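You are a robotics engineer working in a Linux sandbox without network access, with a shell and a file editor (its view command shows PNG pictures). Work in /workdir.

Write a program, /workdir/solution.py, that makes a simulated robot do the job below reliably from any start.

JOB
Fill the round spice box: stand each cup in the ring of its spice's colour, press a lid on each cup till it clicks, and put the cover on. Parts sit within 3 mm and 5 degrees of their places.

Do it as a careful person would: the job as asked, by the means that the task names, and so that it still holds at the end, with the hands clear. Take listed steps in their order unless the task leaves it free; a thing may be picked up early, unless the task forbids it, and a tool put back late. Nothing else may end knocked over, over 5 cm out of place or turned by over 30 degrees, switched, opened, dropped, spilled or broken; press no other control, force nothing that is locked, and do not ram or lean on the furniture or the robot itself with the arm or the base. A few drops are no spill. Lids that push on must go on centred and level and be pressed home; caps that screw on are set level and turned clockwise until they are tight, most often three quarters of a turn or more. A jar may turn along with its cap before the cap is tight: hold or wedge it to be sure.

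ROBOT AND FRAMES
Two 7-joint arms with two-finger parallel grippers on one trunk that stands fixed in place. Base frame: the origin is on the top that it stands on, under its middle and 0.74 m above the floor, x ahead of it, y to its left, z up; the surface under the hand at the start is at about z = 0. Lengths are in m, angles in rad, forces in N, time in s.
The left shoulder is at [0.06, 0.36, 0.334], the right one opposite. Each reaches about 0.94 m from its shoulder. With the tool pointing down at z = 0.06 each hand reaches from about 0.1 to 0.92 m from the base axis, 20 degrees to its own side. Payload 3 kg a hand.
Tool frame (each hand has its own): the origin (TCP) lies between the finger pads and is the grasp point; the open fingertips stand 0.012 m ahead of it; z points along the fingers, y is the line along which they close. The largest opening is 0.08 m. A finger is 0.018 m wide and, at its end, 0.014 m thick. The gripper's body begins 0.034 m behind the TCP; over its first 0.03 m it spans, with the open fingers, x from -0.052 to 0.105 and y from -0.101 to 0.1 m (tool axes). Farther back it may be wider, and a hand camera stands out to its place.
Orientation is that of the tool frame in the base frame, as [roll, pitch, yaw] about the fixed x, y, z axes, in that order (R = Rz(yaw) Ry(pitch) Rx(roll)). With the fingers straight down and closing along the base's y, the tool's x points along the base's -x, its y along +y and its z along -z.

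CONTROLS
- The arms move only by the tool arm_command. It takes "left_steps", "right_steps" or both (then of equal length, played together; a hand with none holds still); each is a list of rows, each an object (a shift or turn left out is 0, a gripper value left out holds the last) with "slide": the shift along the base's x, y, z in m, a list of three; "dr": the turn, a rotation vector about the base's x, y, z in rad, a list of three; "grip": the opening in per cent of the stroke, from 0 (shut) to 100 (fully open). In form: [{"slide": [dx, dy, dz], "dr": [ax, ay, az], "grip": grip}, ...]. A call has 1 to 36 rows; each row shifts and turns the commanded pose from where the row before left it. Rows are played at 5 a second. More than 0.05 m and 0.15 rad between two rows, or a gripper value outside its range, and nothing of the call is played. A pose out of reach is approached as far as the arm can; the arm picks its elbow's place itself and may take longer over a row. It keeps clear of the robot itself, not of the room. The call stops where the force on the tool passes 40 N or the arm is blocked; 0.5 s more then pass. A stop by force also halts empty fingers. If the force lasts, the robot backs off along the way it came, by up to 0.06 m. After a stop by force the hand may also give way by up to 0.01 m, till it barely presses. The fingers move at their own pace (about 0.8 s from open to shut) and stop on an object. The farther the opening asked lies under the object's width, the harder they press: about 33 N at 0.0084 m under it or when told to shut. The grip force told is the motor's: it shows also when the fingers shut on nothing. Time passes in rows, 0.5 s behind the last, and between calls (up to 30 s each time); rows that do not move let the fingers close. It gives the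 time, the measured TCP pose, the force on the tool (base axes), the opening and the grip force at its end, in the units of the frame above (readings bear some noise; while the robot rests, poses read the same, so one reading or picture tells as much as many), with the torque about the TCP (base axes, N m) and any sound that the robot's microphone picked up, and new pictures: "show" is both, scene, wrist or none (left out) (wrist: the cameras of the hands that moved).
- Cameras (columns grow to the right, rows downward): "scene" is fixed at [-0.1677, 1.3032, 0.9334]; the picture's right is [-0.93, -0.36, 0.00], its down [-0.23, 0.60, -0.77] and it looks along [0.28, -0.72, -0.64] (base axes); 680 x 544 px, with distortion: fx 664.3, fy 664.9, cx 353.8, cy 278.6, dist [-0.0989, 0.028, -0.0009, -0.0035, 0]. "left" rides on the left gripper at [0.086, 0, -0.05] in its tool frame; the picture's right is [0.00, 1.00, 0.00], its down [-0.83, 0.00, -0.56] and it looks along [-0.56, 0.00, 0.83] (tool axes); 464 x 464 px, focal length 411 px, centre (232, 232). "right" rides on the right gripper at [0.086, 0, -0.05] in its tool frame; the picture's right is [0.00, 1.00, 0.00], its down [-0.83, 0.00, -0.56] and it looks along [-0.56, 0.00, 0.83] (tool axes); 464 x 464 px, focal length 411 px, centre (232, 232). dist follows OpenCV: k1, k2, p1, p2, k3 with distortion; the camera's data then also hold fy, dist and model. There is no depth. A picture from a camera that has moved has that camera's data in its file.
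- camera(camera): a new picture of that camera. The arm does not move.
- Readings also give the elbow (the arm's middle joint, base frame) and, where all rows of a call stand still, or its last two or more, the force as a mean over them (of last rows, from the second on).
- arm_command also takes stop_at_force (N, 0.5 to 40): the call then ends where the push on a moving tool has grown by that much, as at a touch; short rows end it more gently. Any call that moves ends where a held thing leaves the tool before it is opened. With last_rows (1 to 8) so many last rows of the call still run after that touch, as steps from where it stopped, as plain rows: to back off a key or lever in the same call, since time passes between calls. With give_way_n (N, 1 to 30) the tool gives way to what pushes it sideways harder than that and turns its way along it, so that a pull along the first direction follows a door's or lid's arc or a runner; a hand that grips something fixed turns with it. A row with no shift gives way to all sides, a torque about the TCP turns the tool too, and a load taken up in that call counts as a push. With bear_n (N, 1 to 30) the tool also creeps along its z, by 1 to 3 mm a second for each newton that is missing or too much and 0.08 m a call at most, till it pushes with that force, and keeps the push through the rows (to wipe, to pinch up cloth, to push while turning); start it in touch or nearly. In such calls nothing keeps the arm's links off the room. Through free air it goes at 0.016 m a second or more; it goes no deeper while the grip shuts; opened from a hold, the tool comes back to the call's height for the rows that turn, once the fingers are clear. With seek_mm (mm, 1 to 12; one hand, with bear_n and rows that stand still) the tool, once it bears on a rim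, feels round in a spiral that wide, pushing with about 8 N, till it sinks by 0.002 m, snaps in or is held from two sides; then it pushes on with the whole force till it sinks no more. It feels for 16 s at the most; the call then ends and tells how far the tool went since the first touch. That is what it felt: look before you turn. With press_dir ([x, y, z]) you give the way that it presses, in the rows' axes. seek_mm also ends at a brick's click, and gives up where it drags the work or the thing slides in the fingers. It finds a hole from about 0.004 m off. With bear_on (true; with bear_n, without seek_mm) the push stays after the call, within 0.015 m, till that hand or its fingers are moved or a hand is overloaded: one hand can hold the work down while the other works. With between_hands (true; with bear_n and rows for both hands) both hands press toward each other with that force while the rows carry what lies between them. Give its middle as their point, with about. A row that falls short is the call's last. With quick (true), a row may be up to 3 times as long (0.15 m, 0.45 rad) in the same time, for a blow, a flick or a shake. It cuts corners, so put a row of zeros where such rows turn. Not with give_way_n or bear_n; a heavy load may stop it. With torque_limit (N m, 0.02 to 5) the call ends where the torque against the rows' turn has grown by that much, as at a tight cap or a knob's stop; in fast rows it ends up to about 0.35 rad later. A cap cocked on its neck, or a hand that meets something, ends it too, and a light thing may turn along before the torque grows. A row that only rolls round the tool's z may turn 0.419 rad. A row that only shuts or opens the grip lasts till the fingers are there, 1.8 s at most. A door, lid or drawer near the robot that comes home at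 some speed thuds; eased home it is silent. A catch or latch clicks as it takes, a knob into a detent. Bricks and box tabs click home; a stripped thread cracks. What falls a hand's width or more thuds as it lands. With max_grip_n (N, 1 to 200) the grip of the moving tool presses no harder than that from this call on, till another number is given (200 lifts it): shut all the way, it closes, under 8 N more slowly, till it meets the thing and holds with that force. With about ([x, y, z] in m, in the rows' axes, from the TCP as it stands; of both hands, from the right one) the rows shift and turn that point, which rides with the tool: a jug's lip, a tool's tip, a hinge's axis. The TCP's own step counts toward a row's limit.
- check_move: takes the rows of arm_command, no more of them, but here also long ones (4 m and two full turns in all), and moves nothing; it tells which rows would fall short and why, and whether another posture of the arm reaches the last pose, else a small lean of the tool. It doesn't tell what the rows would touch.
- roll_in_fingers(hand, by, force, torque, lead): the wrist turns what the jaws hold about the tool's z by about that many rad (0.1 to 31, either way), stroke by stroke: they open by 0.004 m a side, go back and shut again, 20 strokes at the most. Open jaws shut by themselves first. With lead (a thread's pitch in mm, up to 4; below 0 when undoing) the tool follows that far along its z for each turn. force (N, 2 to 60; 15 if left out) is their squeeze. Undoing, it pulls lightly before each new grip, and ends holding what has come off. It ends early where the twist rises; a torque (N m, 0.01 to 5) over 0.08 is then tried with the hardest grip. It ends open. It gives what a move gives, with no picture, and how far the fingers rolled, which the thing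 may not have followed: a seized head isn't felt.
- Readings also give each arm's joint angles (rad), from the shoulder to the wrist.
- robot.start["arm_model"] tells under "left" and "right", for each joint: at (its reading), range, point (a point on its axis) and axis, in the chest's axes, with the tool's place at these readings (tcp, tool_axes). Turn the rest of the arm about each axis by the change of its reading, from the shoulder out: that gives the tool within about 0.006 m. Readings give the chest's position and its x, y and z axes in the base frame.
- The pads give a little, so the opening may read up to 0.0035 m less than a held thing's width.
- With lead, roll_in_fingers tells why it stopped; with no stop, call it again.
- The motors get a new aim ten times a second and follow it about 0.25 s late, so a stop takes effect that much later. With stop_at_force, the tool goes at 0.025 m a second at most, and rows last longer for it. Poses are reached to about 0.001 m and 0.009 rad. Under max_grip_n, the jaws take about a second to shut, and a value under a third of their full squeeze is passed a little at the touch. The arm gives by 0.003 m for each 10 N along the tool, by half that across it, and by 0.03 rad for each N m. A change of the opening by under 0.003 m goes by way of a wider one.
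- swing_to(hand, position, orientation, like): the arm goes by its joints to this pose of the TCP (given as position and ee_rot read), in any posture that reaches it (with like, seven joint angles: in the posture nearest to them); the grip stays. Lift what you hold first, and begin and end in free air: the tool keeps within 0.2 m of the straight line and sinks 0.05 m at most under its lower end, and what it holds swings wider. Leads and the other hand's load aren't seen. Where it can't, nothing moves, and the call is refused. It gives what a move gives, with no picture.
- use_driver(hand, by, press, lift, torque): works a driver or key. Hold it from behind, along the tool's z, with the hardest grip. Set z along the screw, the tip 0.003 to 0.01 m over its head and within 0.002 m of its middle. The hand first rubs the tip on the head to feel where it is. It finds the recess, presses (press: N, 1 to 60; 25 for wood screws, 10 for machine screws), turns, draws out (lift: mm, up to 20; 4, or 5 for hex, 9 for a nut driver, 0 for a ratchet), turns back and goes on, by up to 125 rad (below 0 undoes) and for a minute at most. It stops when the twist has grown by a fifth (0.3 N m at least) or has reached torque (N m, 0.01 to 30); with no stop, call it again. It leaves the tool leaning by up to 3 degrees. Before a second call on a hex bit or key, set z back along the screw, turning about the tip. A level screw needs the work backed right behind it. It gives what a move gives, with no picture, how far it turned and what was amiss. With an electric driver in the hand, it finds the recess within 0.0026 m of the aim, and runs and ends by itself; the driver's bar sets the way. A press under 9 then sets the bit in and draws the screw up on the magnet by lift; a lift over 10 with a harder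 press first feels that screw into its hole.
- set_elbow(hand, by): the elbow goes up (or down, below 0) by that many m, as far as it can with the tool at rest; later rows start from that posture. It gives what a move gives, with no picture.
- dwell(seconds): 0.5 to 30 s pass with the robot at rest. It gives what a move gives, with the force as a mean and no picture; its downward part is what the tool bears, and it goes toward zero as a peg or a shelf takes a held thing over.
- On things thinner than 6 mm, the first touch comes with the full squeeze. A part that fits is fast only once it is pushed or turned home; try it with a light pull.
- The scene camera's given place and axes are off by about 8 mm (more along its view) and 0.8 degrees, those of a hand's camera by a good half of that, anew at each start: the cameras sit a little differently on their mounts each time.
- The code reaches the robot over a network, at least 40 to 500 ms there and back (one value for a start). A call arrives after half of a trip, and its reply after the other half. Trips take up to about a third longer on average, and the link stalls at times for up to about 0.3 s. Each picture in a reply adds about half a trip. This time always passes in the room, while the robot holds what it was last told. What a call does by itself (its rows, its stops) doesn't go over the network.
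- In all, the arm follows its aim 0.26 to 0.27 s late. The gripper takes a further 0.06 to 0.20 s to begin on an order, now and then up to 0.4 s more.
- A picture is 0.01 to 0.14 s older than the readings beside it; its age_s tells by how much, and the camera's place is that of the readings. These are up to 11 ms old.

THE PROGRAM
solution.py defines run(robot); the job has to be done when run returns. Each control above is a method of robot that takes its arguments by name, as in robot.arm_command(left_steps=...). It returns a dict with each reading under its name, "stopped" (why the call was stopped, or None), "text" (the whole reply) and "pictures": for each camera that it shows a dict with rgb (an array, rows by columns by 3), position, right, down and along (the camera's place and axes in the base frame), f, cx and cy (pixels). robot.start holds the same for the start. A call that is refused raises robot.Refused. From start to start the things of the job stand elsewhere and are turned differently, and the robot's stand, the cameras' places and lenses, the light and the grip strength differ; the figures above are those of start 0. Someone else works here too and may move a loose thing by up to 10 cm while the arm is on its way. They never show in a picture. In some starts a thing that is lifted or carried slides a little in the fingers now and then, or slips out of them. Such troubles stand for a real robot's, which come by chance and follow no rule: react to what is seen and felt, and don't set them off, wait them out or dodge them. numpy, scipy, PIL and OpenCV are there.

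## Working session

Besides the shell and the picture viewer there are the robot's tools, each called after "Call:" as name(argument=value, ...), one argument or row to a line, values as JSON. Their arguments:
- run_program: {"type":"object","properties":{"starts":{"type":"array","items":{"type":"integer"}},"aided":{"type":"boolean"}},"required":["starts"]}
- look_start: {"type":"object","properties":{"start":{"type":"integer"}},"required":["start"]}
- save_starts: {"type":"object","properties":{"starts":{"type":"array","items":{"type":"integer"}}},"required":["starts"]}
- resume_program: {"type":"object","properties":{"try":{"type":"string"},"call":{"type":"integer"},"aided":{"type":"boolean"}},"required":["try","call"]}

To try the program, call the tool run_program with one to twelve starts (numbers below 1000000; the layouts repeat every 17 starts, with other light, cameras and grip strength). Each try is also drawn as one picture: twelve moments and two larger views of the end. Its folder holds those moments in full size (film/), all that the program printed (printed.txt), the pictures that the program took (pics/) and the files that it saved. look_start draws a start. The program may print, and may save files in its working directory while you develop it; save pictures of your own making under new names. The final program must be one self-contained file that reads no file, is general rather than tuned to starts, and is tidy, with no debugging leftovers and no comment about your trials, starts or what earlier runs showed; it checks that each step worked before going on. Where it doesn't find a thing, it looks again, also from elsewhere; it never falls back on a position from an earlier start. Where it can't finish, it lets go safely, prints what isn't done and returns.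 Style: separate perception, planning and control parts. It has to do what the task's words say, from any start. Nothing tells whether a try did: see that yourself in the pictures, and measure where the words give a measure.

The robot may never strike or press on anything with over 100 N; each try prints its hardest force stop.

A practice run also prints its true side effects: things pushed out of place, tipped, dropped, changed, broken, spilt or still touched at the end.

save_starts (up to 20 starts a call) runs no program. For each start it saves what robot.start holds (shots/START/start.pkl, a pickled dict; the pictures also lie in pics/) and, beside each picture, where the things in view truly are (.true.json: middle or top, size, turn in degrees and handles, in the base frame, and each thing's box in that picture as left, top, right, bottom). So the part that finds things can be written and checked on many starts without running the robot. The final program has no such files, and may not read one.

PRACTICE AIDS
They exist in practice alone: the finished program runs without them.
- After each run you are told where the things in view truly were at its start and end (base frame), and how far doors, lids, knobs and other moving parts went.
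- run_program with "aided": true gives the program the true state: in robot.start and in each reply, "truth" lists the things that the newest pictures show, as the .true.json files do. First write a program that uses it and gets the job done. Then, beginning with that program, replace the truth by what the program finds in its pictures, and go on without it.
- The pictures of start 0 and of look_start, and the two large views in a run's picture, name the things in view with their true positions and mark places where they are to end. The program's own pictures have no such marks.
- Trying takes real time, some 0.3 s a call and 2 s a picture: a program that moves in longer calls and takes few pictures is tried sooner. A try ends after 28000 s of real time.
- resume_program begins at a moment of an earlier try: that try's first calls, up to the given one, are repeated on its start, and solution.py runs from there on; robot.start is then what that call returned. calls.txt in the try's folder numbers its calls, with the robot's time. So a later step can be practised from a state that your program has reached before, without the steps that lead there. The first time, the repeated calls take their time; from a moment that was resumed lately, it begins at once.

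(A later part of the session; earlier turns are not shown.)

View /workdir/dev/a.png

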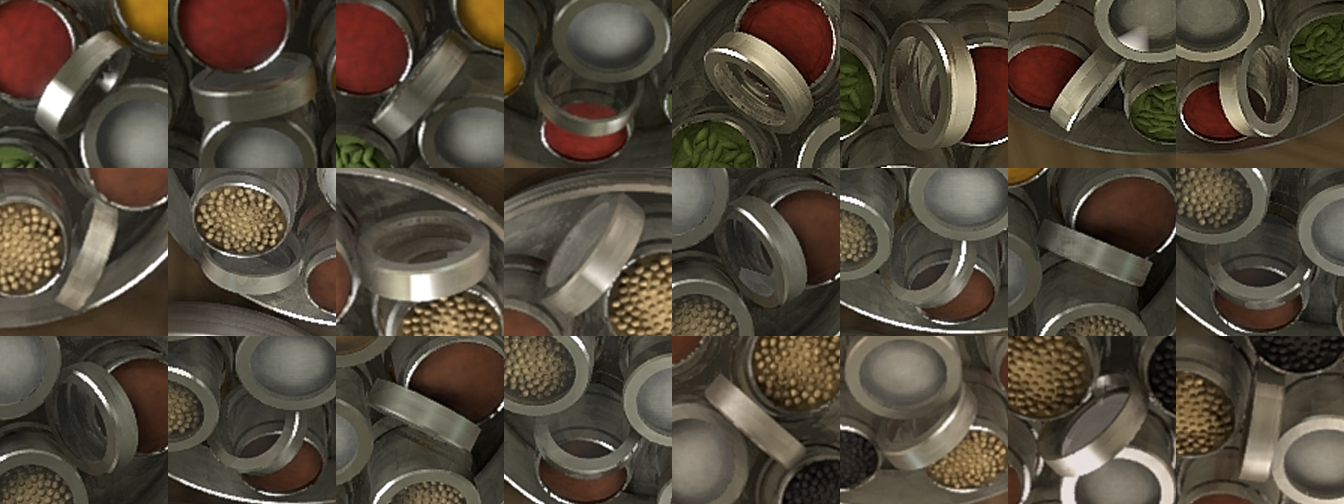

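```bash
cd /workdir; ls; ls dev dev/src; wc -l dev/src/*.py; cat dev/build.sh; ls runs | tail -15
```

```text
__pycache__
dev
pics
runs
shots
solution.py
start0
dev:
a.png
b.png
base.py
build.sh
bundle.pkl
bundle2.pkl
cal012.npy
cal013.pkl
cand.pkl
data.py
drops.py
e1.py
e2.py
e3.py
e4.py
e5.py
edge.pkl
edges.py
fl.py
h00.png
h01.png
h02.png
h03.png
h04.png
h05.png
h06.png
h07.png
h08.png
h09.png
h10.png
h11.png
h12.png
h13.png
h14.png
h15.png
h16.png
heights0.pkl
heights1.pkl
held.pkl
kin.py
lay.py
layouts.pkl
load.py
m0.png
m12.png
m16.png
m4.png
m8.png
mont.py
o0.png
o1.png
o13.png
o2.png
o3.png
o4.png
o5.png
o6.png
o7.png
q.py
q2.py
rp.py
s1.py
s2.py
s3.py
s4.py
s5.py
s6.py
s7.py
s8.py
s9.py
src
src019
sub.py
t1.py
t2.py
t3.py
t4.py
t5.py
t6.py
t7.py
tile.py
tk.py
tm1.py
tm2.py
tm3.py
tm4.py
tm5.py
tp1.py
tp2.py
tp3.py
tp4.py
tp5.py
tp6.py
tp7.py
tq.py
tr.pkl
two.sh
x.py

dev/src:
a_model.py
b_see.py
c_find.py
d_measure.py
e_plan.py
f_ctl.py
g_job.py
  352 dev/src/a_model.py
  118 dev/src/b_see.py
  173 dev/src/c_find.py
  355 dev/src/d_measure.py
  378 dev/src/e_plan.py
   90 dev/src/f_ctl.py
  451 dev/src/g_job.py
 1917 total
#!/bin/bash
# usage: build.sh [extra files]; concatenates the sources into solution.py
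cd /workdir; cat dev/src/*.py "$@" > solution.py; python3 -m py_compile solution.py && wc -l solution.py
021_start6
021_start7
021_start8
022_start1
022_start10
022_start11
022_start13
022_start2
022_start3
022_start4
022_start5
022_start6
022_start7
022_start8
022_start9
```

```bash
cd /workdir/dev/src; cat a_model.py b_see.py
```

```text
"""Fill the round spice box: each cup into its ring, a lid on each cup, then the cover.

The file has five parts: the model of the robot and the things, perception (pictures to
places), planning (places to joint paths), control (paths and touches to robot calls) and
the job itself. Lengths are in m, angles in rad, forces in N.
"""
from dataclasses import dataclass, field, replace
from functools import cached_property
from itertools import chain, product

import cv2
import numpy as np
from scipy import ndimage
from scipy.optimize import differential_evolution, least_squares, linear_sum_assignment
from scipy.spatial.distance import cdist
from scipy.spatial.transform import Rotation

# ======================================================================================
# Model: the robot
# ======================================================================================

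HANDS = ("left", "right")
OTHER = {"left": "right", "right": "left"}
UP = np.array([0.0, 0.0, 1.0])
LEVEL = np.array([1.0, 1.0, 0.0])

# The left arm is the mirror image of the right one, so one chain serves for both.
MIRROR = {"left": np.array([1.0, -1.0, 1.0]), "right": np.ones(3)}
SHOULDER = np.array([0.06, -0.36, 0.334])
CHAIN = ((0, 0, 0), (0, 0, -1), (0, 0.316, 1), (0.0825, 0, 1),  # offset, length, quarter twists
         (-0.0825, 0.384, -1), (0, 0, 1), (0.088, 0, 1))
TOOL_LENGTH = 0.207
JOINT_SIGN = np.array([1, 1, 1, -1, 1, -1, 1.0])
JOINT_ZERO = np.array([0, 0, 0, 0, 0, np.pi, np.pi])
JOINT_LOW = np.array([-2.862, -1.727, -2.862, 0.105, -2.862, -0.575, -3.647])
JOINT_HIGH = np.array([2.862, 1.727, 2.862, 3.036, 2.862, 3.124, 2.076])
FULL_OPENING = 0.08
CAMERA_PLACE = np.array([0.086, 0.0, -0.05])
CAMERA_LEAN = 0.596  # between the camera's line of sight and the fingers
RIGHTING_LEANS, RIGHTING_ROLL = (-0.5, 0.8), 0.5  # so far the hand turns to stand a fallen part up

# Spheres that cover the arm: link (7 is the tool), centre in its frame, radius.
ARM_SPHERES = np.array([
    (0, 0, -.08, 0, .06), (0, 0, -.03, 0, .06), (0, 0, 0, -.07, .06), (0, 0, 0, -.12, .06),
    (0, 0, 0, -.17, .06), (1, 0, 0, .03, .06), (1, 0, 0, .08, .06), (1, 0, -.07, .03, .055),
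    (1, 0, -.12, 0, .06), (1, 0, -.17, 0, .06), (2, 0, 0, -.1, .06), (2, 0, 0, -.06, .05),
    (2, .08, .06, 0, .055), (2, .08, .02, 0, .055), (3, 0, 0, .02, .055), (3, 0, 0, .06, .055),
    (3, -.08, .06, 0, .055), (3, -.08, .095, 0, .06), (4, 0, 0, -.22, .06), (4, 0, .05, -.18, .05),
    (4, 0, .08, -.14, .035), (4, 0, .085, -.1, .035), (4, 0, .09, -.05, .035), (4, 0, .055, 0, .05),
    (4, 0, .08, 0, .05), (5, 0, 0, 0, .05), (5, .085, -.01, 0, .048), (5, .085, .035, 0, .048),
    (6, 0, 0, .07, .048), (6, 0, .06, .082, .03), (6, 0, -.06, .082, .03), (7, .095, 0, -.062, .022),
    (7, .055, 0, -.08, .015), (7, -.035, 0, -.062, .025), (7, 0, .035, -.01, .022), (7, 0, -.035, -.01, .022),
    *[(7, 0, y, z, .028) for y in (-.078, -.026, .026, .078) for z in (-.058, -.09)]])
SPHERE_LINK = ARM_SPHERES[:, 0].astype(int)
SPHERE_RADIUS = ARM_SPHERES[:, 4]
SELF_PAIRS = np.nonzero(SPHERE_LINK[:, None] - SPHERE_LINK[None, :] >= 3)

# Upright cylinders (x, y, radius, top) that cover the two arm bases and the mast between them.
STAND = np.array([(0.06, 0.36, 0.105, 0.16), (0.06, -0.36, 0.105, 0.16), (0, 0, 0.058, 0.07),
                  (0, 0, 0.05, 0.11), (-0.005, 0, 0.027, 0.2), (-0.03, 0, 0.027, 0.35),
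                  (-0.06, 0, 0.04, 1.5)])


def unit(v):
    return v / np.linalg.norm(v, axis=-1, keepdims=True)


def wrap(angle):
    return (angle + np.pi) % (2 * np.pi) - np.pi


def heading(angle):
    """Level unit vectors at these angles from the x axis."""
    angle = np.asarray(angle, float)
    return np.stack([np.cos(angle), np.sin(angle), np.zeros_like(angle)], -1)


def turn(axis, angle):
    """Rotation matrices about the x (0), y (1) or z (2) axis."""
    angle = np.asarray(angle, float)
    i, j = (axis + 1) % 3, (axis + 2) % 3
    m = np.zeros(angle.shape + (3, 3))
    m[..., axis, axis] = 1
    m[..., i, i] = m[..., j, j] = np.cos(angle)
    m[..., j, i] = np.sin(angle)
    m[..., i, j] = -np.sin(angle)
    return m


def tool_rotation(yaw, lean):
    """Fingers down and closing level; a positive lean lifts the camera's side of the hand."""
    return turn(2, yaw) @ turn(1, np.pi + np.asarray(lean))


def link_frames(hand, joints):
    """Axes (n, 8, 3, 3) and origins (n, 8, 3) of the seven links and the tool."""
    angles = np.atleast_2d(joints) * JOINT_SIGN + JOINT_ZERO
    axes, origins = np.empty((len(angles), 8, 3, 3)), np.empty((len(angles), 8, 3))
    rot, at = np.eye(3)[None], SHOULDER
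    for i, (offset, length, twist) in enumerate(CHAIN):
        at = at + offset * rot[:, :, 0]
        rot = rot @ turn(0, twist * np.pi / 2) @ turn(2, angles[:, i])
        at = at + length * rot[:, :, 2]
        axes[:, i], origins[:, i] = rot, at
    axes[:, 7], origins[:, 7] = rot * MIRROR[hand], at + TOOL_LENGTH * rot[:, :, 2]
    return axes * MIRROR[hand][:, None], origins * MIRROR[hand]


def tool_pose(hand, joints):
    axes, origins = link_frames(hand, joints)
    return origins[:, 7], axes[:, 7]


def arm_spheres(axes, origins):
    return origins[:, SPHERE_LINK] + np.einsum("nmij,mj->nmi", axes[:, SPHERE_LINK], ARM_SPHERES[:, 1:4])


def tool_jacobian(hand, joints):
    """Tool position, tool axes and the Jacobian (n, 6, 7) of shift and turn."""
    axes, origins = link_frames(hand, joints)
    spin = axes[:, :7, :, 2] * JOINT_SIGN[:, None] * MIRROR[hand][1]
    shift = np.cross(spin, origins[:, 7:] - origins[:, :7])
    return origins[:, 7], axes[:, 7], np.concatenate([shift, spin], 2).transpose(0, 2, 1)


def joint_margin(joints):
    return np.minimum(joints - JOINT_LOW, JOINT_HIGH - joints)


def all_postures(hand, position, rotation, last_joint):
    """The four joint solutions (4, n, 7) for tool poses and angles of the last joint; NaN if none."""
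    position, rotation = position * MIRROR[hand], rotation * MIRROR[hand] * MIRROR[hand][:, None]
    q7 = last_joint + np.pi
    wrist_axes = rotation @ turn(2, -q7) @ turn(0, -np.pi / 2)
    back = SHOULDER - (position - TOOL_LENGTH * rotation[:, :, 2] - CHAIN[6][0] * wrist_axes[:, :, 0])
    upper, fore = complex(-CHAIN[3][0], -CHAIN[2][1]), complex(CHAIN[4][0], CHAIN[4][1])
    solutions = []
    with np.errstate(invalid="ignore"):
        bend = np.arccos((abs(upper) ** 2 + abs(fore) ** 2 - (back ** 2).sum(1)) / (2 * abs(upper * fore)))
        q4 = wrap(np.angle(upper / fore) + bend)
        in_elbow = upper * np.exp(-1j * q4) - fore
        in_wrist = np.einsum("nji,nj->ni", wrist_axes, back)
        roll = np.arcsin(in_wrist[:, 2] / in_elbow.real)
        for q5 in (roll, np.pi - roll):
            q6 = np.arctan2(in_elbow.imag, in_elbow.real * np.cos(q5)) - np.arctan2(in_wrist[:, 1], in_wrist[:, 0])
            rest = turn(0, np.pi / 2) @ turn(2, q4) @ turn(1, q5) @ turn(2, q6)
            m = wrist_axes @ rest.transpose(0, 2, 1)
            for s in (1, -1):
                q1, q3 = np.arctan2(s * m[:, 1, 2], s * m[:, 0, 2]), np.arctan2(s * m[:, 2, 1], -s * m[:, 2, 0])
                solutions.append(np.stack([q1, s * np.arccos(m[:, 2, 2]), q3, q4, q5, q6, q7], 1))
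    middle = (JOINT_LOW + JOINT_HIGH) / 2
    return middle + wrap((np.array(solutions) - JOINT_ZERO) * JOINT_SIGN - middle)


def least_step(jacobian, error):
    """The smallest damped joint step that takes out the error."""
    flipped = jacobian.transpose(0, 2, 1)
    gram = jacobian @ flipped + 1e-5 * np.eye(jacobian.shape[1])
    step = (flipped @ np.linalg.solve(gram, error[..., None]))[..., 0]
    return step * np.minimum(1, 0.3 / (np.abs(step).max(1, keepdims=True) + 1e-9))


def nearest_posture(hand, position, rotation, joints):
    """Joints (n, 7) near the given ones that reach the tool poses, and whether they do."""
    joints = np.atleast_2d(joints)
    for _ in range(12):
        at, axes, jacobian = tool_jacobian(hand, joints)
        error = np.c_[position - at, Rotation.from_matrix(rotation @ axes.transpose(0, 2, 1)).as_rotvec()]
        if np.abs(error).max() < 2e-5:
            break
        joints = joints + least_step(jacobian, error)
    return joints, (np.abs(error).max(1) < 3e-4) & (joint_margin(joints).min(1) > 0.015)


def hand_outline(opening):
    """Points on the edges of the gripper, its camera and its fingers, in the tool frame."""
    body = [(x, y, -0.034) for x in (-0.021, 0.021) for y in np.linspace(-0.1, 0.1, 13)]
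    body += [(x, y, z) for x in (-0.025, 0.025) for y in np.linspace(-0.1, 0.1, 7) for z in (-0.065, -0.1)]
    body += [(-0.052, y, z) for y in (-0.018, 0, 0.018) for z in (-0.042, -0.08)]
    body += [(x, y, z) for y in (-0.015, 0.015) for x, z in ((0.111, -0.071), (0.105, -0.055), (0.087, -0.043))]
    sections = ((0.012, 0.014), (0.003, 0.014), (-0.006, 0.014), (-0.014, 0.02), (-0.022, 0.026))
    fingers = [(x, side * (opening / 2 + share * thick), z) for z, thick in sections for side in (-1, 1)
               for x, share in ((-0.009, 0), (0.009, 0), (-0.009, 1), (0, 1), (0.009, 1))]
    return np.array(body + fingers)


# ======================================================================================
# Model: the things
# ======================================================================================

@dataclass(frozen=True)
class Shape:
    radius: float
    height: float
    grip_width: float   # the opening that is read while it is held
    grip_height: float  # of the fingertips' lowest corner over its foot
    seat: float         # height of its foot when it is in its place


SHAPES = {"cup": Shape(0.024, 0.040, 0.047, 0.024, 0.004),
          "lid": Shape(0.025, 0.012, 0.0495, 0.0022, 0.037),
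          "cover": Shape(0.1085, 0.055, 0.029, 0.037, 0.026)}
BOX_RADIUS, BOX_BORE, BOX_HEIGHT = 0.1075, 0.1017, 0.035
RING_RADIUS, RING_HEIGHT, RING_SPACING = 0.028, 0.0165, 0.0635
SPICES = ("salt", "turmeric", "chilli", "cardamom", "pepper", "coriander", "cinnamon")
RING_SPOTS = np.vstack([np.zeros(3), RING_SPACING * heading(np.arange(6) * np.pi / 3)])


def half_height(kind, cosine):
    """From a part's middle down to its lowest point, when its axis has this cosine with the vertical."""
    return SHAPES[kind].height / 2 * np.abs(cosine) + SHAPES[kind].radius * np.sqrt(1 - np.minimum(cosine ** 2, 1))


@dataclass(eq=False)
class Part:
    """A cup, a lid or the cover. It stands upright on the table unless it has fallen."""
    kind: str
    foot: np.ndarray
    spice: str = ""
    trust: float = 0.0  # the scores of its sightings, summed
    fallen: bool = False
    axis: np.ndarray = field(default_factory=UP.copy)

    @property
    def middle(self):
        return self.foot + SHAPES[self.kind].height / 2 * self.axis

    def cylinders(self):
        shape, (x, y, z) = SHAPES[self.kind], self.middle
        if self.kind == "cover" and not self.fallen:
            return [(x, y, shape.radius, 0.03), (x, y, 0.015, shape.height)]
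        return [(x, y, shape.radius + 0.005 * self.fallen, z + half_height(self.kind, self.axis[2]))]


@dataclass
class Box:
    """The spice box. Ring 0 is the middle one, rings 1 to 6 go round it from the yaw on."""
    centre: np.ndarray
    yaw: float
    spices: tuple = ()
    filled: frozenset = frozenset()
    lidded: frozenset = frozenset()
    covered: bool = False

    def with_part(self, kind, index):
        return replace(self, filled=self.filled | {index}, lidded=self.lidded | ({index} if kind == "lid" else set()),
                       covered=kind == "cover")

    def lacking(self, kind):
        """The rings that are still to get such a part; the cover counts for the middle one."""
        done = {"cup": self.filled, "lid": self.lidded, "cover": range(0 if self.covered else 1, 7)}[kind]
        return [index for index in range(7) if index not in done]

    def ring(self, index):
        return self.centre + turn(2, self.yaw) @ RING_SPOTS[index]

    def state(self, index):
        return "lid" if index in self.lidded else "cup" if index in self.filled else "empty"

    def seat(self, kind, index):
        return self.ring(index) + SHAPES[kind].seat * UP

    def cylinders(self, but=None):
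        """Its wall, the rings that are filled, and the cups in them with their lids."""
        cup, lid = SHAPES["cup"], SHAPES["lid"]
        return ([(*self.centre[:2], BOX_RADIUS, BOX_HEIGHT, BOX_BORE)]
                + [(*self.ring(i)[:2], RING_RADIUS, RING_HEIGHT) for i in self.filled]
                + [(*self.ring(i)[:2], cup.radius, cup.seat + cup.height) for i in self.filled - {but}]
                + [(*self.ring(i)[:2], lid.radius, lid.seat + lid.height) for i in self.lidded - {but}])


@dataclass(frozen=True, eq=False)
class Grip:
    """How a part sits in a hand: it is upright at this lean, with its foot here in the tool frame.

    A fallen part may still be askew then, and the foot is the point under its middle. One that
    is pinched between its top and its bottom is righted by a roll of the hand, not by a lean.
    """
    hand: str
    kind: str
    lean: float
    foot: np.ndarray
    askew: float = 0.0
    roll: float = 0.0

    @property
    def frame(self):
        """The part's x, y and z axes as rows, in the tool frame."""
        return tool_rotation(0, self.lean) @ turn(0, self.roll)

    @property
    def axis(self):
        return self.frame[2]

    @property
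    def width(self):
        return SHAPES[self.kind].height if self.roll else SHAPES[self.kind].grip_width

    def tool_poses(self, foot, yaw):
        rotation = turn(2, yaw) @ self.frame
        return foot - rotation @ self.foot, rotation

    def taken(self, part, tool):
        """The grip that fingers in this pose get on a part; they centre and square it as they close."""
        position, rotation = tool
        x, y, z = part.axis @ rotation
        if abs(y) > 0.7:
            grip, cosine = replace(self, lean=0.0, roll=-RIGHTING_ROLL * np.sign(y)), np.sin(RIGHTING_ROLL)
        else:
            lean = wrap(np.arctan2(x, -z) - np.mean(RIGHTING_LEANS)) + np.mean(RIGHTING_LEANS)
            grip = replace(self, lean=np.clip(lean, *RIGHTING_LEANS) if part.fallen else lean)
            cosine = np.cos(lean - grip.lean)
        middle = (part.middle - position) @ rotation * [1, 0, 1]
        return replace(grip, foot=middle - half_height(part.kind, cosine) * grip.axis, askew=np.arccos(cosine))

    def changed(self, change):
        """After the part's top has shifted (three values, in the part's axes) and it has leant about that point."""
        height, leant = SHAPES[self.kind].height, replace(self, lean=self.lean + change[3])
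        return replace(leant, foot=self.foot + height * (self.axis - leant.axis) + change[:3] @ self.frame)

    def foot_at(self, tool):
        return tool[0] + tool[1] @ self.foot

    def outline(self):
        """Points round the part's foot, in the tool frame."""
        return self.foot + SHAPES[self.kind].radius * heading(np.arange(12) * np.pi / 6) @ self.frame


@dataclass
class Scene:
    """All that is known of the loose things."""
    box: Box = None
    parts: list = field(default_factory=list)

    def remove(self, part):
        self.parts = [other for other in self.parts if other is not part]

    def matching(self, kind, spice):
        """The parts of this kind and spice, the surest first."""
        return sorted((part for part in self.parts if (part.kind, part.spice) == (kind, spice)), key=lambda part: -part.trust)

    def forget_doubles(self):
        """There is one cup of each spice; a second one is something else that looks like it."""
        for ring, spice in enumerate(self.box.spices):
            for part in self.matching("cup", spice)[ring not in self.box.filled:]:
                self.remove(part)

    def part_cylinders(self, but=None):
        return [cylinder for part in self.parts if part is not but for cylinder in part.cylinders()]

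    def cylinders(self, but=None):
        return self.part_cylinders(but) + [(*self.box.centre[:2], BOX_RADIUS, BOX_HEIGHT)] + self.box.cylinders()[1:]


# ======================================================================================
# Perception
# ======================================================================================

class View:
    """A wrist picture with the corrected place of its camera. Colours are kept as logarithms."""

    def __init__(self, hand, picture, tool, opening, correction):
        self.hand, self.picture, self.tool, self.opening = hand, picture, tool, opening
        self.colour = np.log(picture["rgb"].astype(np.float32) + 8)
        self.correct(correction)
        inner = opening / 2 - (0.0003 if correction.any() else 0.008)
        finger = np.array([(x, y, z) for x in (-0.0105, 0.0105) for z, outer in ((0.0135, 0.019), (-0.025, 0.07))
                           for y in (inner, opening / 2 + outer)])
        for side in (1, -1):
            self.blank(finger * [1, side, 1], 0 if correction.any() else 25)

    def blank(self, points, margin):
        """Blank out what lies behind a body with these corners in the tool frame."""
        hull = cv2.convexHull(self.project(self.tool[0] + points @ self.tool[1].T).round().astype(np.int32))
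        cv2.fillConvexPoly(self.colour, hull - [0, margin], (np.nan,) * 3)
        cv2.fillConvexPoly(self.colour, hull + [0, margin], (np.nan,) * 3)

    def past(self, grip):
        """The same picture with the held part blanked out; of the cover only the knob hides anything."""
        view = View(self.hand, self.picture, self.tool, self.opening, self.correction)
        shape = SHAPES[grip.kind]
        rim = (shape.grip_width / 2 + 0.002) * heading(np.arange(24) * np.pi / 12)
        points = np.vstack([rim + (0.028 if grip.kind == "cover" else 0) * UP, rim + shape.height * UP])
        view.blank(grip.foot + points @ grip.frame, 2)
        return view

    def correct(self, correction):
        """Apply a shift and a turn, both in the camera's own axes, to its given place."""
        axes = np.column_stack([self.picture[key] for key in ("right", "down", "along")])
        self.correction = correction
        self.position = self.picture["position"] + axes @ correction[:3]
        self.axes = axes @ Rotation.from_rotvec(correction[3:]).as_matrix()

    def project(self, points):
        local = (points - self.position) @ self.axes
        centre = np.array([self.picture["cx"], self.picture["cy"]]) - 0.5
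        return centre + self.picture["f"] * local[..., :2] / np.maximum(local[..., 2:], 1e-3)

    def sample(self, points):
        """The colours at a table of points; NaN where the picture doesn't show them."""
        pixels = self.project(points).clip(-9, 9999).astype(np.float32)
        return cv2.remap(self.colour, pixels, None, cv2.INTER_LINEAR, borderValue=(np.nan,) * 3)

    @cached_property
    def edges(self):
        """At each pixel the direction across an edge, as a doubled angle, up to 1 long for a strong one."""
        smooth = cv2.GaussianBlur(self.colour, (3, 3), 0.6)
        slope = np.nan_to_num(cv2.Scharr(smooth, -1, 1, 0) + 1j * cv2.Scharr(smooth, -1, 0, 1)) / 32
        power = (np.abs(slope) ** 2).sum(2)
        doubled = (slope ** 2).sum(2) / (0.5 * power + 1.2 * cv2.GaussianBlur(power, (7, 7), 1.5) + 0.03 ** 2)
        return np.dstack([doubled.real, doubled.imag]).astype(np.float32)

    def pixel_size(self, point):
        return np.linalg.norm(point - self.position) / self.picture["f"]

    def aim(self, height=0.0):
        """Where the line of sight meets this height."""
        return self.position + self.axes[:, 2] * (height - self.position[2]) / self.axes[2, 2]

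    def shows(self, points):
        return ~np.isnan(self.sample(points[None])[0, :, 0])

    def median_colour(self, centre, inner, outer):
        """Of a level disc or annulus; NaN if less than half of it shows."""
        points = centre + np.linspace(inner, outer, 8)[:, None, None] * heading(np.arange(40) * np.pi / 20)
        colours = self.sample(points).reshape(-1, 3)
        colours = colours[~np.isnan(colours[:, 0])]
        return np.median(colours, 0) if len(colours) > 160 else np.full(3, np.nan)


def level_grid(centre, half, step):
    line = np.arange(-round(half / step), round(half / step) + 1) * step
    x, y = np.meshgrid(line, line)
    return centre + np.stack([x, y, np.zeros_like(x)], -1)


class Plan:
    """A picture redrawn as seen from straight above, true to scale at one height."""

    def __init__(self, view, centre, half, step):
        self.step, self.points = step, level_grid(centre, half, step)
        blur = 0.7 * max(1.0, view.pixel_size(centre) / step)
        colour = cv2.GaussianBlur(view.sample(self.points), (7, 7), blur)
        slope = (cv2.Sobel(colour, -1, 1, 0) + 1j * cv2.Sobel(colour, -1, 0, 1)) * blur / 8
        self.known = (~np.isnan(slope[..., 0])).astype(np.float32)
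        self.slope = np.nan_to_num(slope)

    def along_circle(self, values, radius, order):
        """At each point, the mean round it of the values' part that points away from it."""
        reach = int(radius / self.step) + 2
        y, x = np.mgrid[-reach:reach + 1, -reach:reach + 1]
        band = np.clip(1.2 - np.abs(np.hypot(x, y) - radius / self.step), 0, 1)
        kernel = band / band.sum() * np.exp(1j * order * np.arctan2(y, x))
        return sum(cv2.filter2D(np.float32(part(values)), -1, np.float32(part(kernel)), borderType=cv2.BORDER_CONSTANT)
                   for part in (np.real, np.imag))

    def roundness(self, radius):
        """How much of a circle round each point lies on an edge of any colour (up to 1)."""
        doubled = (self.slope ** 2).sum(2) / ((np.abs(self.slope) ** 2).sum(2) + 0.03 ** 2)
        return self.along_circle(doubled, radius, 2)

    def brightening(self, radius):
        """How much of a circle round each point has brighter steel just outside (-1 to 1)."""
        blue = self.slope[..., 2]
        return self.along_circle(blue / np.hypot(np.abs(blue), 0.02), radius, 1)

    def peaks(self, score, least, apart):
        size = 2 * int(apart / self.step) + 1
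        top = (score >= cv2.dilate(score, np.ones((size, size), np.uint8))) & (score > least)
        return sorted(zip(score[top].tolist(), self.points[top]), key=lambda peak: -peak[0])
```

```bash
cd /workdir/dev/src; cat c_find.py
```

```text
# Log red/green, log blue/green and log green of each spice, against those of the bare table.
SPICE_TINTS = {"salt": (-0.18, 0.24, 0.79), "turmeric": (0.12, -0.91, 0.40), "chilli": (0.77, 0.13, -0.44),
               "cardamom": (-0.33, -0.33, 0.16), "pepper": (-0.14, 0.26, -0.71),
               "coriander": (-0.03, -0.08, 0.28), "cinnamon": (0.25, 0.0, -0.28)}
TINT_TABLE = np.array([SPICE_TINTS[spice] for spice in SPICES])
TINT_WEIGHT = np.array([1.0, 0.8, 0.3])


def tint(colour):
    return np.stack([colour[..., 0] - colour[..., 1], colour[..., 2] - colour[..., 1], colour[..., 1]], -1)


def table_tint(view, foot):
    """The tint of the wood round a spot; None if the spot isn't on the table."""
    points = foot + np.linspace(0.034, 0.06, 8)[:, None, None] * heading(np.arange(40) * np.pi / 20)
    tints = tint(view.sample(points)).reshape(-1, 3)
    wood = (np.abs(tints[:, 0] - 0.22) < 0.12) & (np.abs(tints[:, 1] + 0.38) < 0.2)
    seen = ~np.isnan(tints[:, 0])
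    return np.median(tints[wood], 0) if wood.mean() > max(0.2, 0.5 * seen.mean()) else None


def spice_in(view, foot):
    """The spice in a cup that stands on the table; None if the colour is that of none."""
    table = table_tint(view, foot)
    if table is None:
        return None
    colour = tint(view.median_colour(foot + 0.038 * UP, 0.003, 0.014)) - table
    misfit = np.linalg.norm((TINT_TABLE - colour) * TINT_WEIGHT, axis=1) / (1 + np.abs(TINT_TABLE[:, :2]).sum(1))
    return SPICES[misfit.argmin()] if misfit.min() < 0.09 else None


def looks_like_lid(view, foot):
    """A band of steel round a window through which the table shows."""
    table, top = table_tint(view, foot), foot + SHAPES["lid"].height * UP
    if table is None:
        return False
    band, window = (tint(view.median_colour(top, *radii)) - table for radii in ((0.0195, 0.023), (0.003, 0.015)))
    return band[0] < -0.06 and band[1] > 0.08 and band[2] > -0.4 and window[0] < 0.02 and window[1] > 0


def lid_score(plan):
    return 0.6 * plan.brightening(0.0178) - 0.4 * plan.brightening(0.0248)


def find_parts(view, centre, half):
    """The cups, lids and cover that a picture shows round a spot of the table."""
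    def plan(height):
        return Plan(view, np.r_[centre[:2], height], half, 0.0012)

    def is_free(foot):
        return all(np.linalg.norm(foot - part.foot) > SHAPES[part.kind].radius + 0.012 for part in found)

    found = []
    top, knob = plan(0.028), plan(SHAPES["cover"].height)
    score = 0.4 * top.brightening(0.091) + 0.3 * top.roundness(0.107) + 0.3 * knob.roundness(0.0145)
    for score, point in top.peaks(score, 0.42, 0.05):
        rim, middle = view.median_colour(point, 0.095, 0.102), view.median_colour(point * LEVEL + 0.055 * UP, 0, 0.009)
        if middle[1] < rim[1] - 0.4:
            found.append(Part("cover", point * LEVEL, trust=score))
    top = plan(SHAPES["lid"].height)
    for score, point in top.peaks(lid_score(top), 0.58, 0.02):
        if is_free(point * LEVEL) and looks_like_lid(view, point * LEVEL):
            found.append(Part("lid", point * LEVEL, trust=score))
    top = plan(SHAPES["cup"].height)
    for score, point in top.peaks(top.roundness(0.0215), 0.42, 0.012):
        spice = is_free(point * LEVEL) and spice_in(view, point * LEVEL)
        if spice:
            found.append(Part("cup", point * LEVEL, spice, score))
    return found


def ring_tints(view, box):
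    """The tint of the label or the spice in each ring, against their mean."""
    tints = np.array([tint(view.median_colour(box.ring(i) + (0.042 if i in box.filled else 0.0055) * UP, 0.002, 0.012))
                      for i in range(7)])
    return tints, ~np.isnan(tints[:, 0])


def colour_misfit(tints, spices):
    """How badly these tints suit these spices, whatever the light."""
    difference = (tints - TINT_TABLE[[SPICES.index(spice) for spice in spices]]) * TINT_WEIGHT
    return np.linalg.norm(difference - np.median(difference, 0), axis=1).mean()


def find_box(view, box, centre, half):
    """The rough place of the box with its present contents, and a score; None if it doesn't show."""
    maps = {}
    for state, height in (("empty", 0.0165), ("cup", 0.044), ("lid", 0.049)):
        if any(box.state(i) == state for i in range(7)):
            plan = Plan(view, np.r_[centre[:2], height], half, 0.0012)
            maps[state] = (lid_score(plan) if state == "lid" else plan.roundness(0.0218) if state == "cup"
                           else (plan.roundness(0.0247) + plan.roundness(0.0279)) / 2)
    yaws = np.radians(np.arange(0, 360, 1.5))
    spots = np.einsum("yij,kj->yki", turn(2, yaws), RING_SPOTS)
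    guesses = [(point - spots[:, i]) * LEVEL for state in maps for _, point in plan.peaks(maps[state], 0.4, 0.02)[:12]
               for i in range(7) if box.state(i) == state]
    if not guesses:
        return None
    guesses = np.array(guesses)
    cells = (guesses[:, :, None] + spots - plan.points[0, 0]) / plan.step
    scores = sum(ndimage.map_coordinates(cv2.dilate(maps[box.state(i)], np.ones((2, 2), np.uint8)),
                                         [cells[..., i, 1], cells[..., i, 0]], order=1).clip(0.2) - 0.2 for i in range(7))
    best = None
    for flat in np.argsort(-scores, axis=None)[:150]:
        guess, yaw = np.unravel_index(flat, scores.shape)
        if scores[guess, yaw] < max(1.1, scores.max() - 0.6):
            break
        found = replace(box, centre=guesses[guess, yaw], yaw=yaws[yaw])
        tints, seen = ring_tints(view, found)
        if seen.sum() >= (3 if box.spices else 7):
            if not box.spices:
                cost = np.linalg.norm(((tints - tints.mean(0))[:, None] - TINT_TABLE + TINT_TABLE.mean(0)) * TINT_WEIGHT, axis=2)
                found.spices = tuple(SPICES[i] for i in linear_sum_assignment(cost)[1])
            misfit = colour_misfit(tints[seen], np.array(found.spices)[seen])
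            if misfit < 0.22 and (best is None or scores[guess, yaw] - 8 * misfit > best[0]):
                best = scores[guess, yaw] - 8 * misfit, found
    return best


MAP_CELL = 0.01
MAP_CORNER = np.array([-0.3, -1.1, 0.0])
MAP_SHAPE = (130, 230, 45)
CLUTTER_HEIGHT, TALL_HEIGHT, TALL_FROM, NEXT_TABLE_HEIGHT = 0.15, 0.28, 0.63, 0.03


def map_points(split=1):
    cells = (np.indices((MAP_SHAPE[0] * split, MAP_SHAPE[1] * split, 1))[..., 0].transpose(1, 2, 0)
             - (split - 1) / 2 * LEVEL)
    return MAP_CORNER + cells * MAP_CELL / split


def clutter_heights(views, known):
    """A height for each cell of the map, from where the pictures show neither wood nor a known cylinder."""
    points = map_points(2)
    wood, other, shown = np.zeros((3,) + points.shape[:2])
    middle = (np.abs(points[..., 0] - 0.25) < 0.22) & (np.abs(points[..., 1]) < 0.36)
    tints = [tint(cv2.GaussianBlur(view.sample(points), (3, 3), 0.6))[..., :2] for view in views]
    for view, tints_here in zip(views, tints):
        usual = np.nanmedian(np.vstack([t[middle] for v, t in zip(views, tints) if v.hand == view.hand]), 0)
        alike = (np.abs(tints_here - usual) < (0.05, 0.1)).all(2)
        off = tints_here - (np.median(tints_here[alike], 0) if alike.sum() > 500 else usual)
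        is_wood = (np.abs(off[..., 0] + 0.004) < 0.045) & (np.abs(off[..., 1] + 0.045) < 0.115)
        hidden = np.zeros_like(is_wood)
        for x, y, radius, top in known:
            for z in np.linspace(0, min(top, 0.3), 5):
                passing = view.position + (points - view.position) * (1 - z / view.position[2])
                hidden |= np.hypot(passing[..., 0] - x, passing[..., 1] - y) < radius + 0.014
        shown += ~np.isnan(off[..., 0])
        wood += is_wood
        other += ~is_wood & ~hidden & ~np.isnan(off[..., 0])
    bare = ndimage.binary_opening(wood > other, iterations=2)
    labels, _ = ndimage.label(bare)
    table = np.zeros(bare.shape, np.uint8)
    largest = labels == np.bincount(labels[bare]).argmax()
    cv2.fillConvexPoly(table, cv2.convexHull(np.argwhere(largest)[:, ::-1].astype(np.int32)), 1)
    nearest_seen = ndimage.distance_transform_edt(shown == 0, return_distances=False, return_indices=True)
    taken = ((other > 0) & (other >= wood))[tuple(nearest_seen)] & ndimage.binary_erosion(table, iterations=4)
    taken = ndimage.binary_opening(ndimage.binary_closing(taken, iterations=2), iterations=2)
    depth, beyond = points[..., 0], ndimage.distance_transform_edt(table == 0) * MAP_CELL / 2
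    heights = np.where(taken, np.interp(depth, (TALL_FROM - 0.08, TALL_FROM), (CLUTTER_HEIGHT, TALL_HEIGHT)), 0)
    heights[(beyond > 0.04) & (depth > 0.1)] = NEXT_TABLE_HEIGHT
    heights[(beyond > 0.2) & (depth > 0.1)] = CLUTTER_HEIGHT
    heights[(depth > TALL_FROM) | ((beyond > 0.13) & (depth > 0.38))] = TALL_HEIGHT
    return heights.reshape(MAP_SHAPE[0], 2, MAP_SHAPE[1], 2).max((1, 3))


def new_spots(heights, before):
    """Where things of a part's size have turned up on the map, the largest first."""
    labels, count = ndimage.label((heights > NEXT_TABLE_HEIGHT) & ~ndimage.binary_dilation(before > 0))
    blobs = sorted((map_points()[labels == label + 1] for label in range(count)), key=len, reverse=True)
    return [blob.mean(0) for blob in blobs if len(blob) > 8]
```

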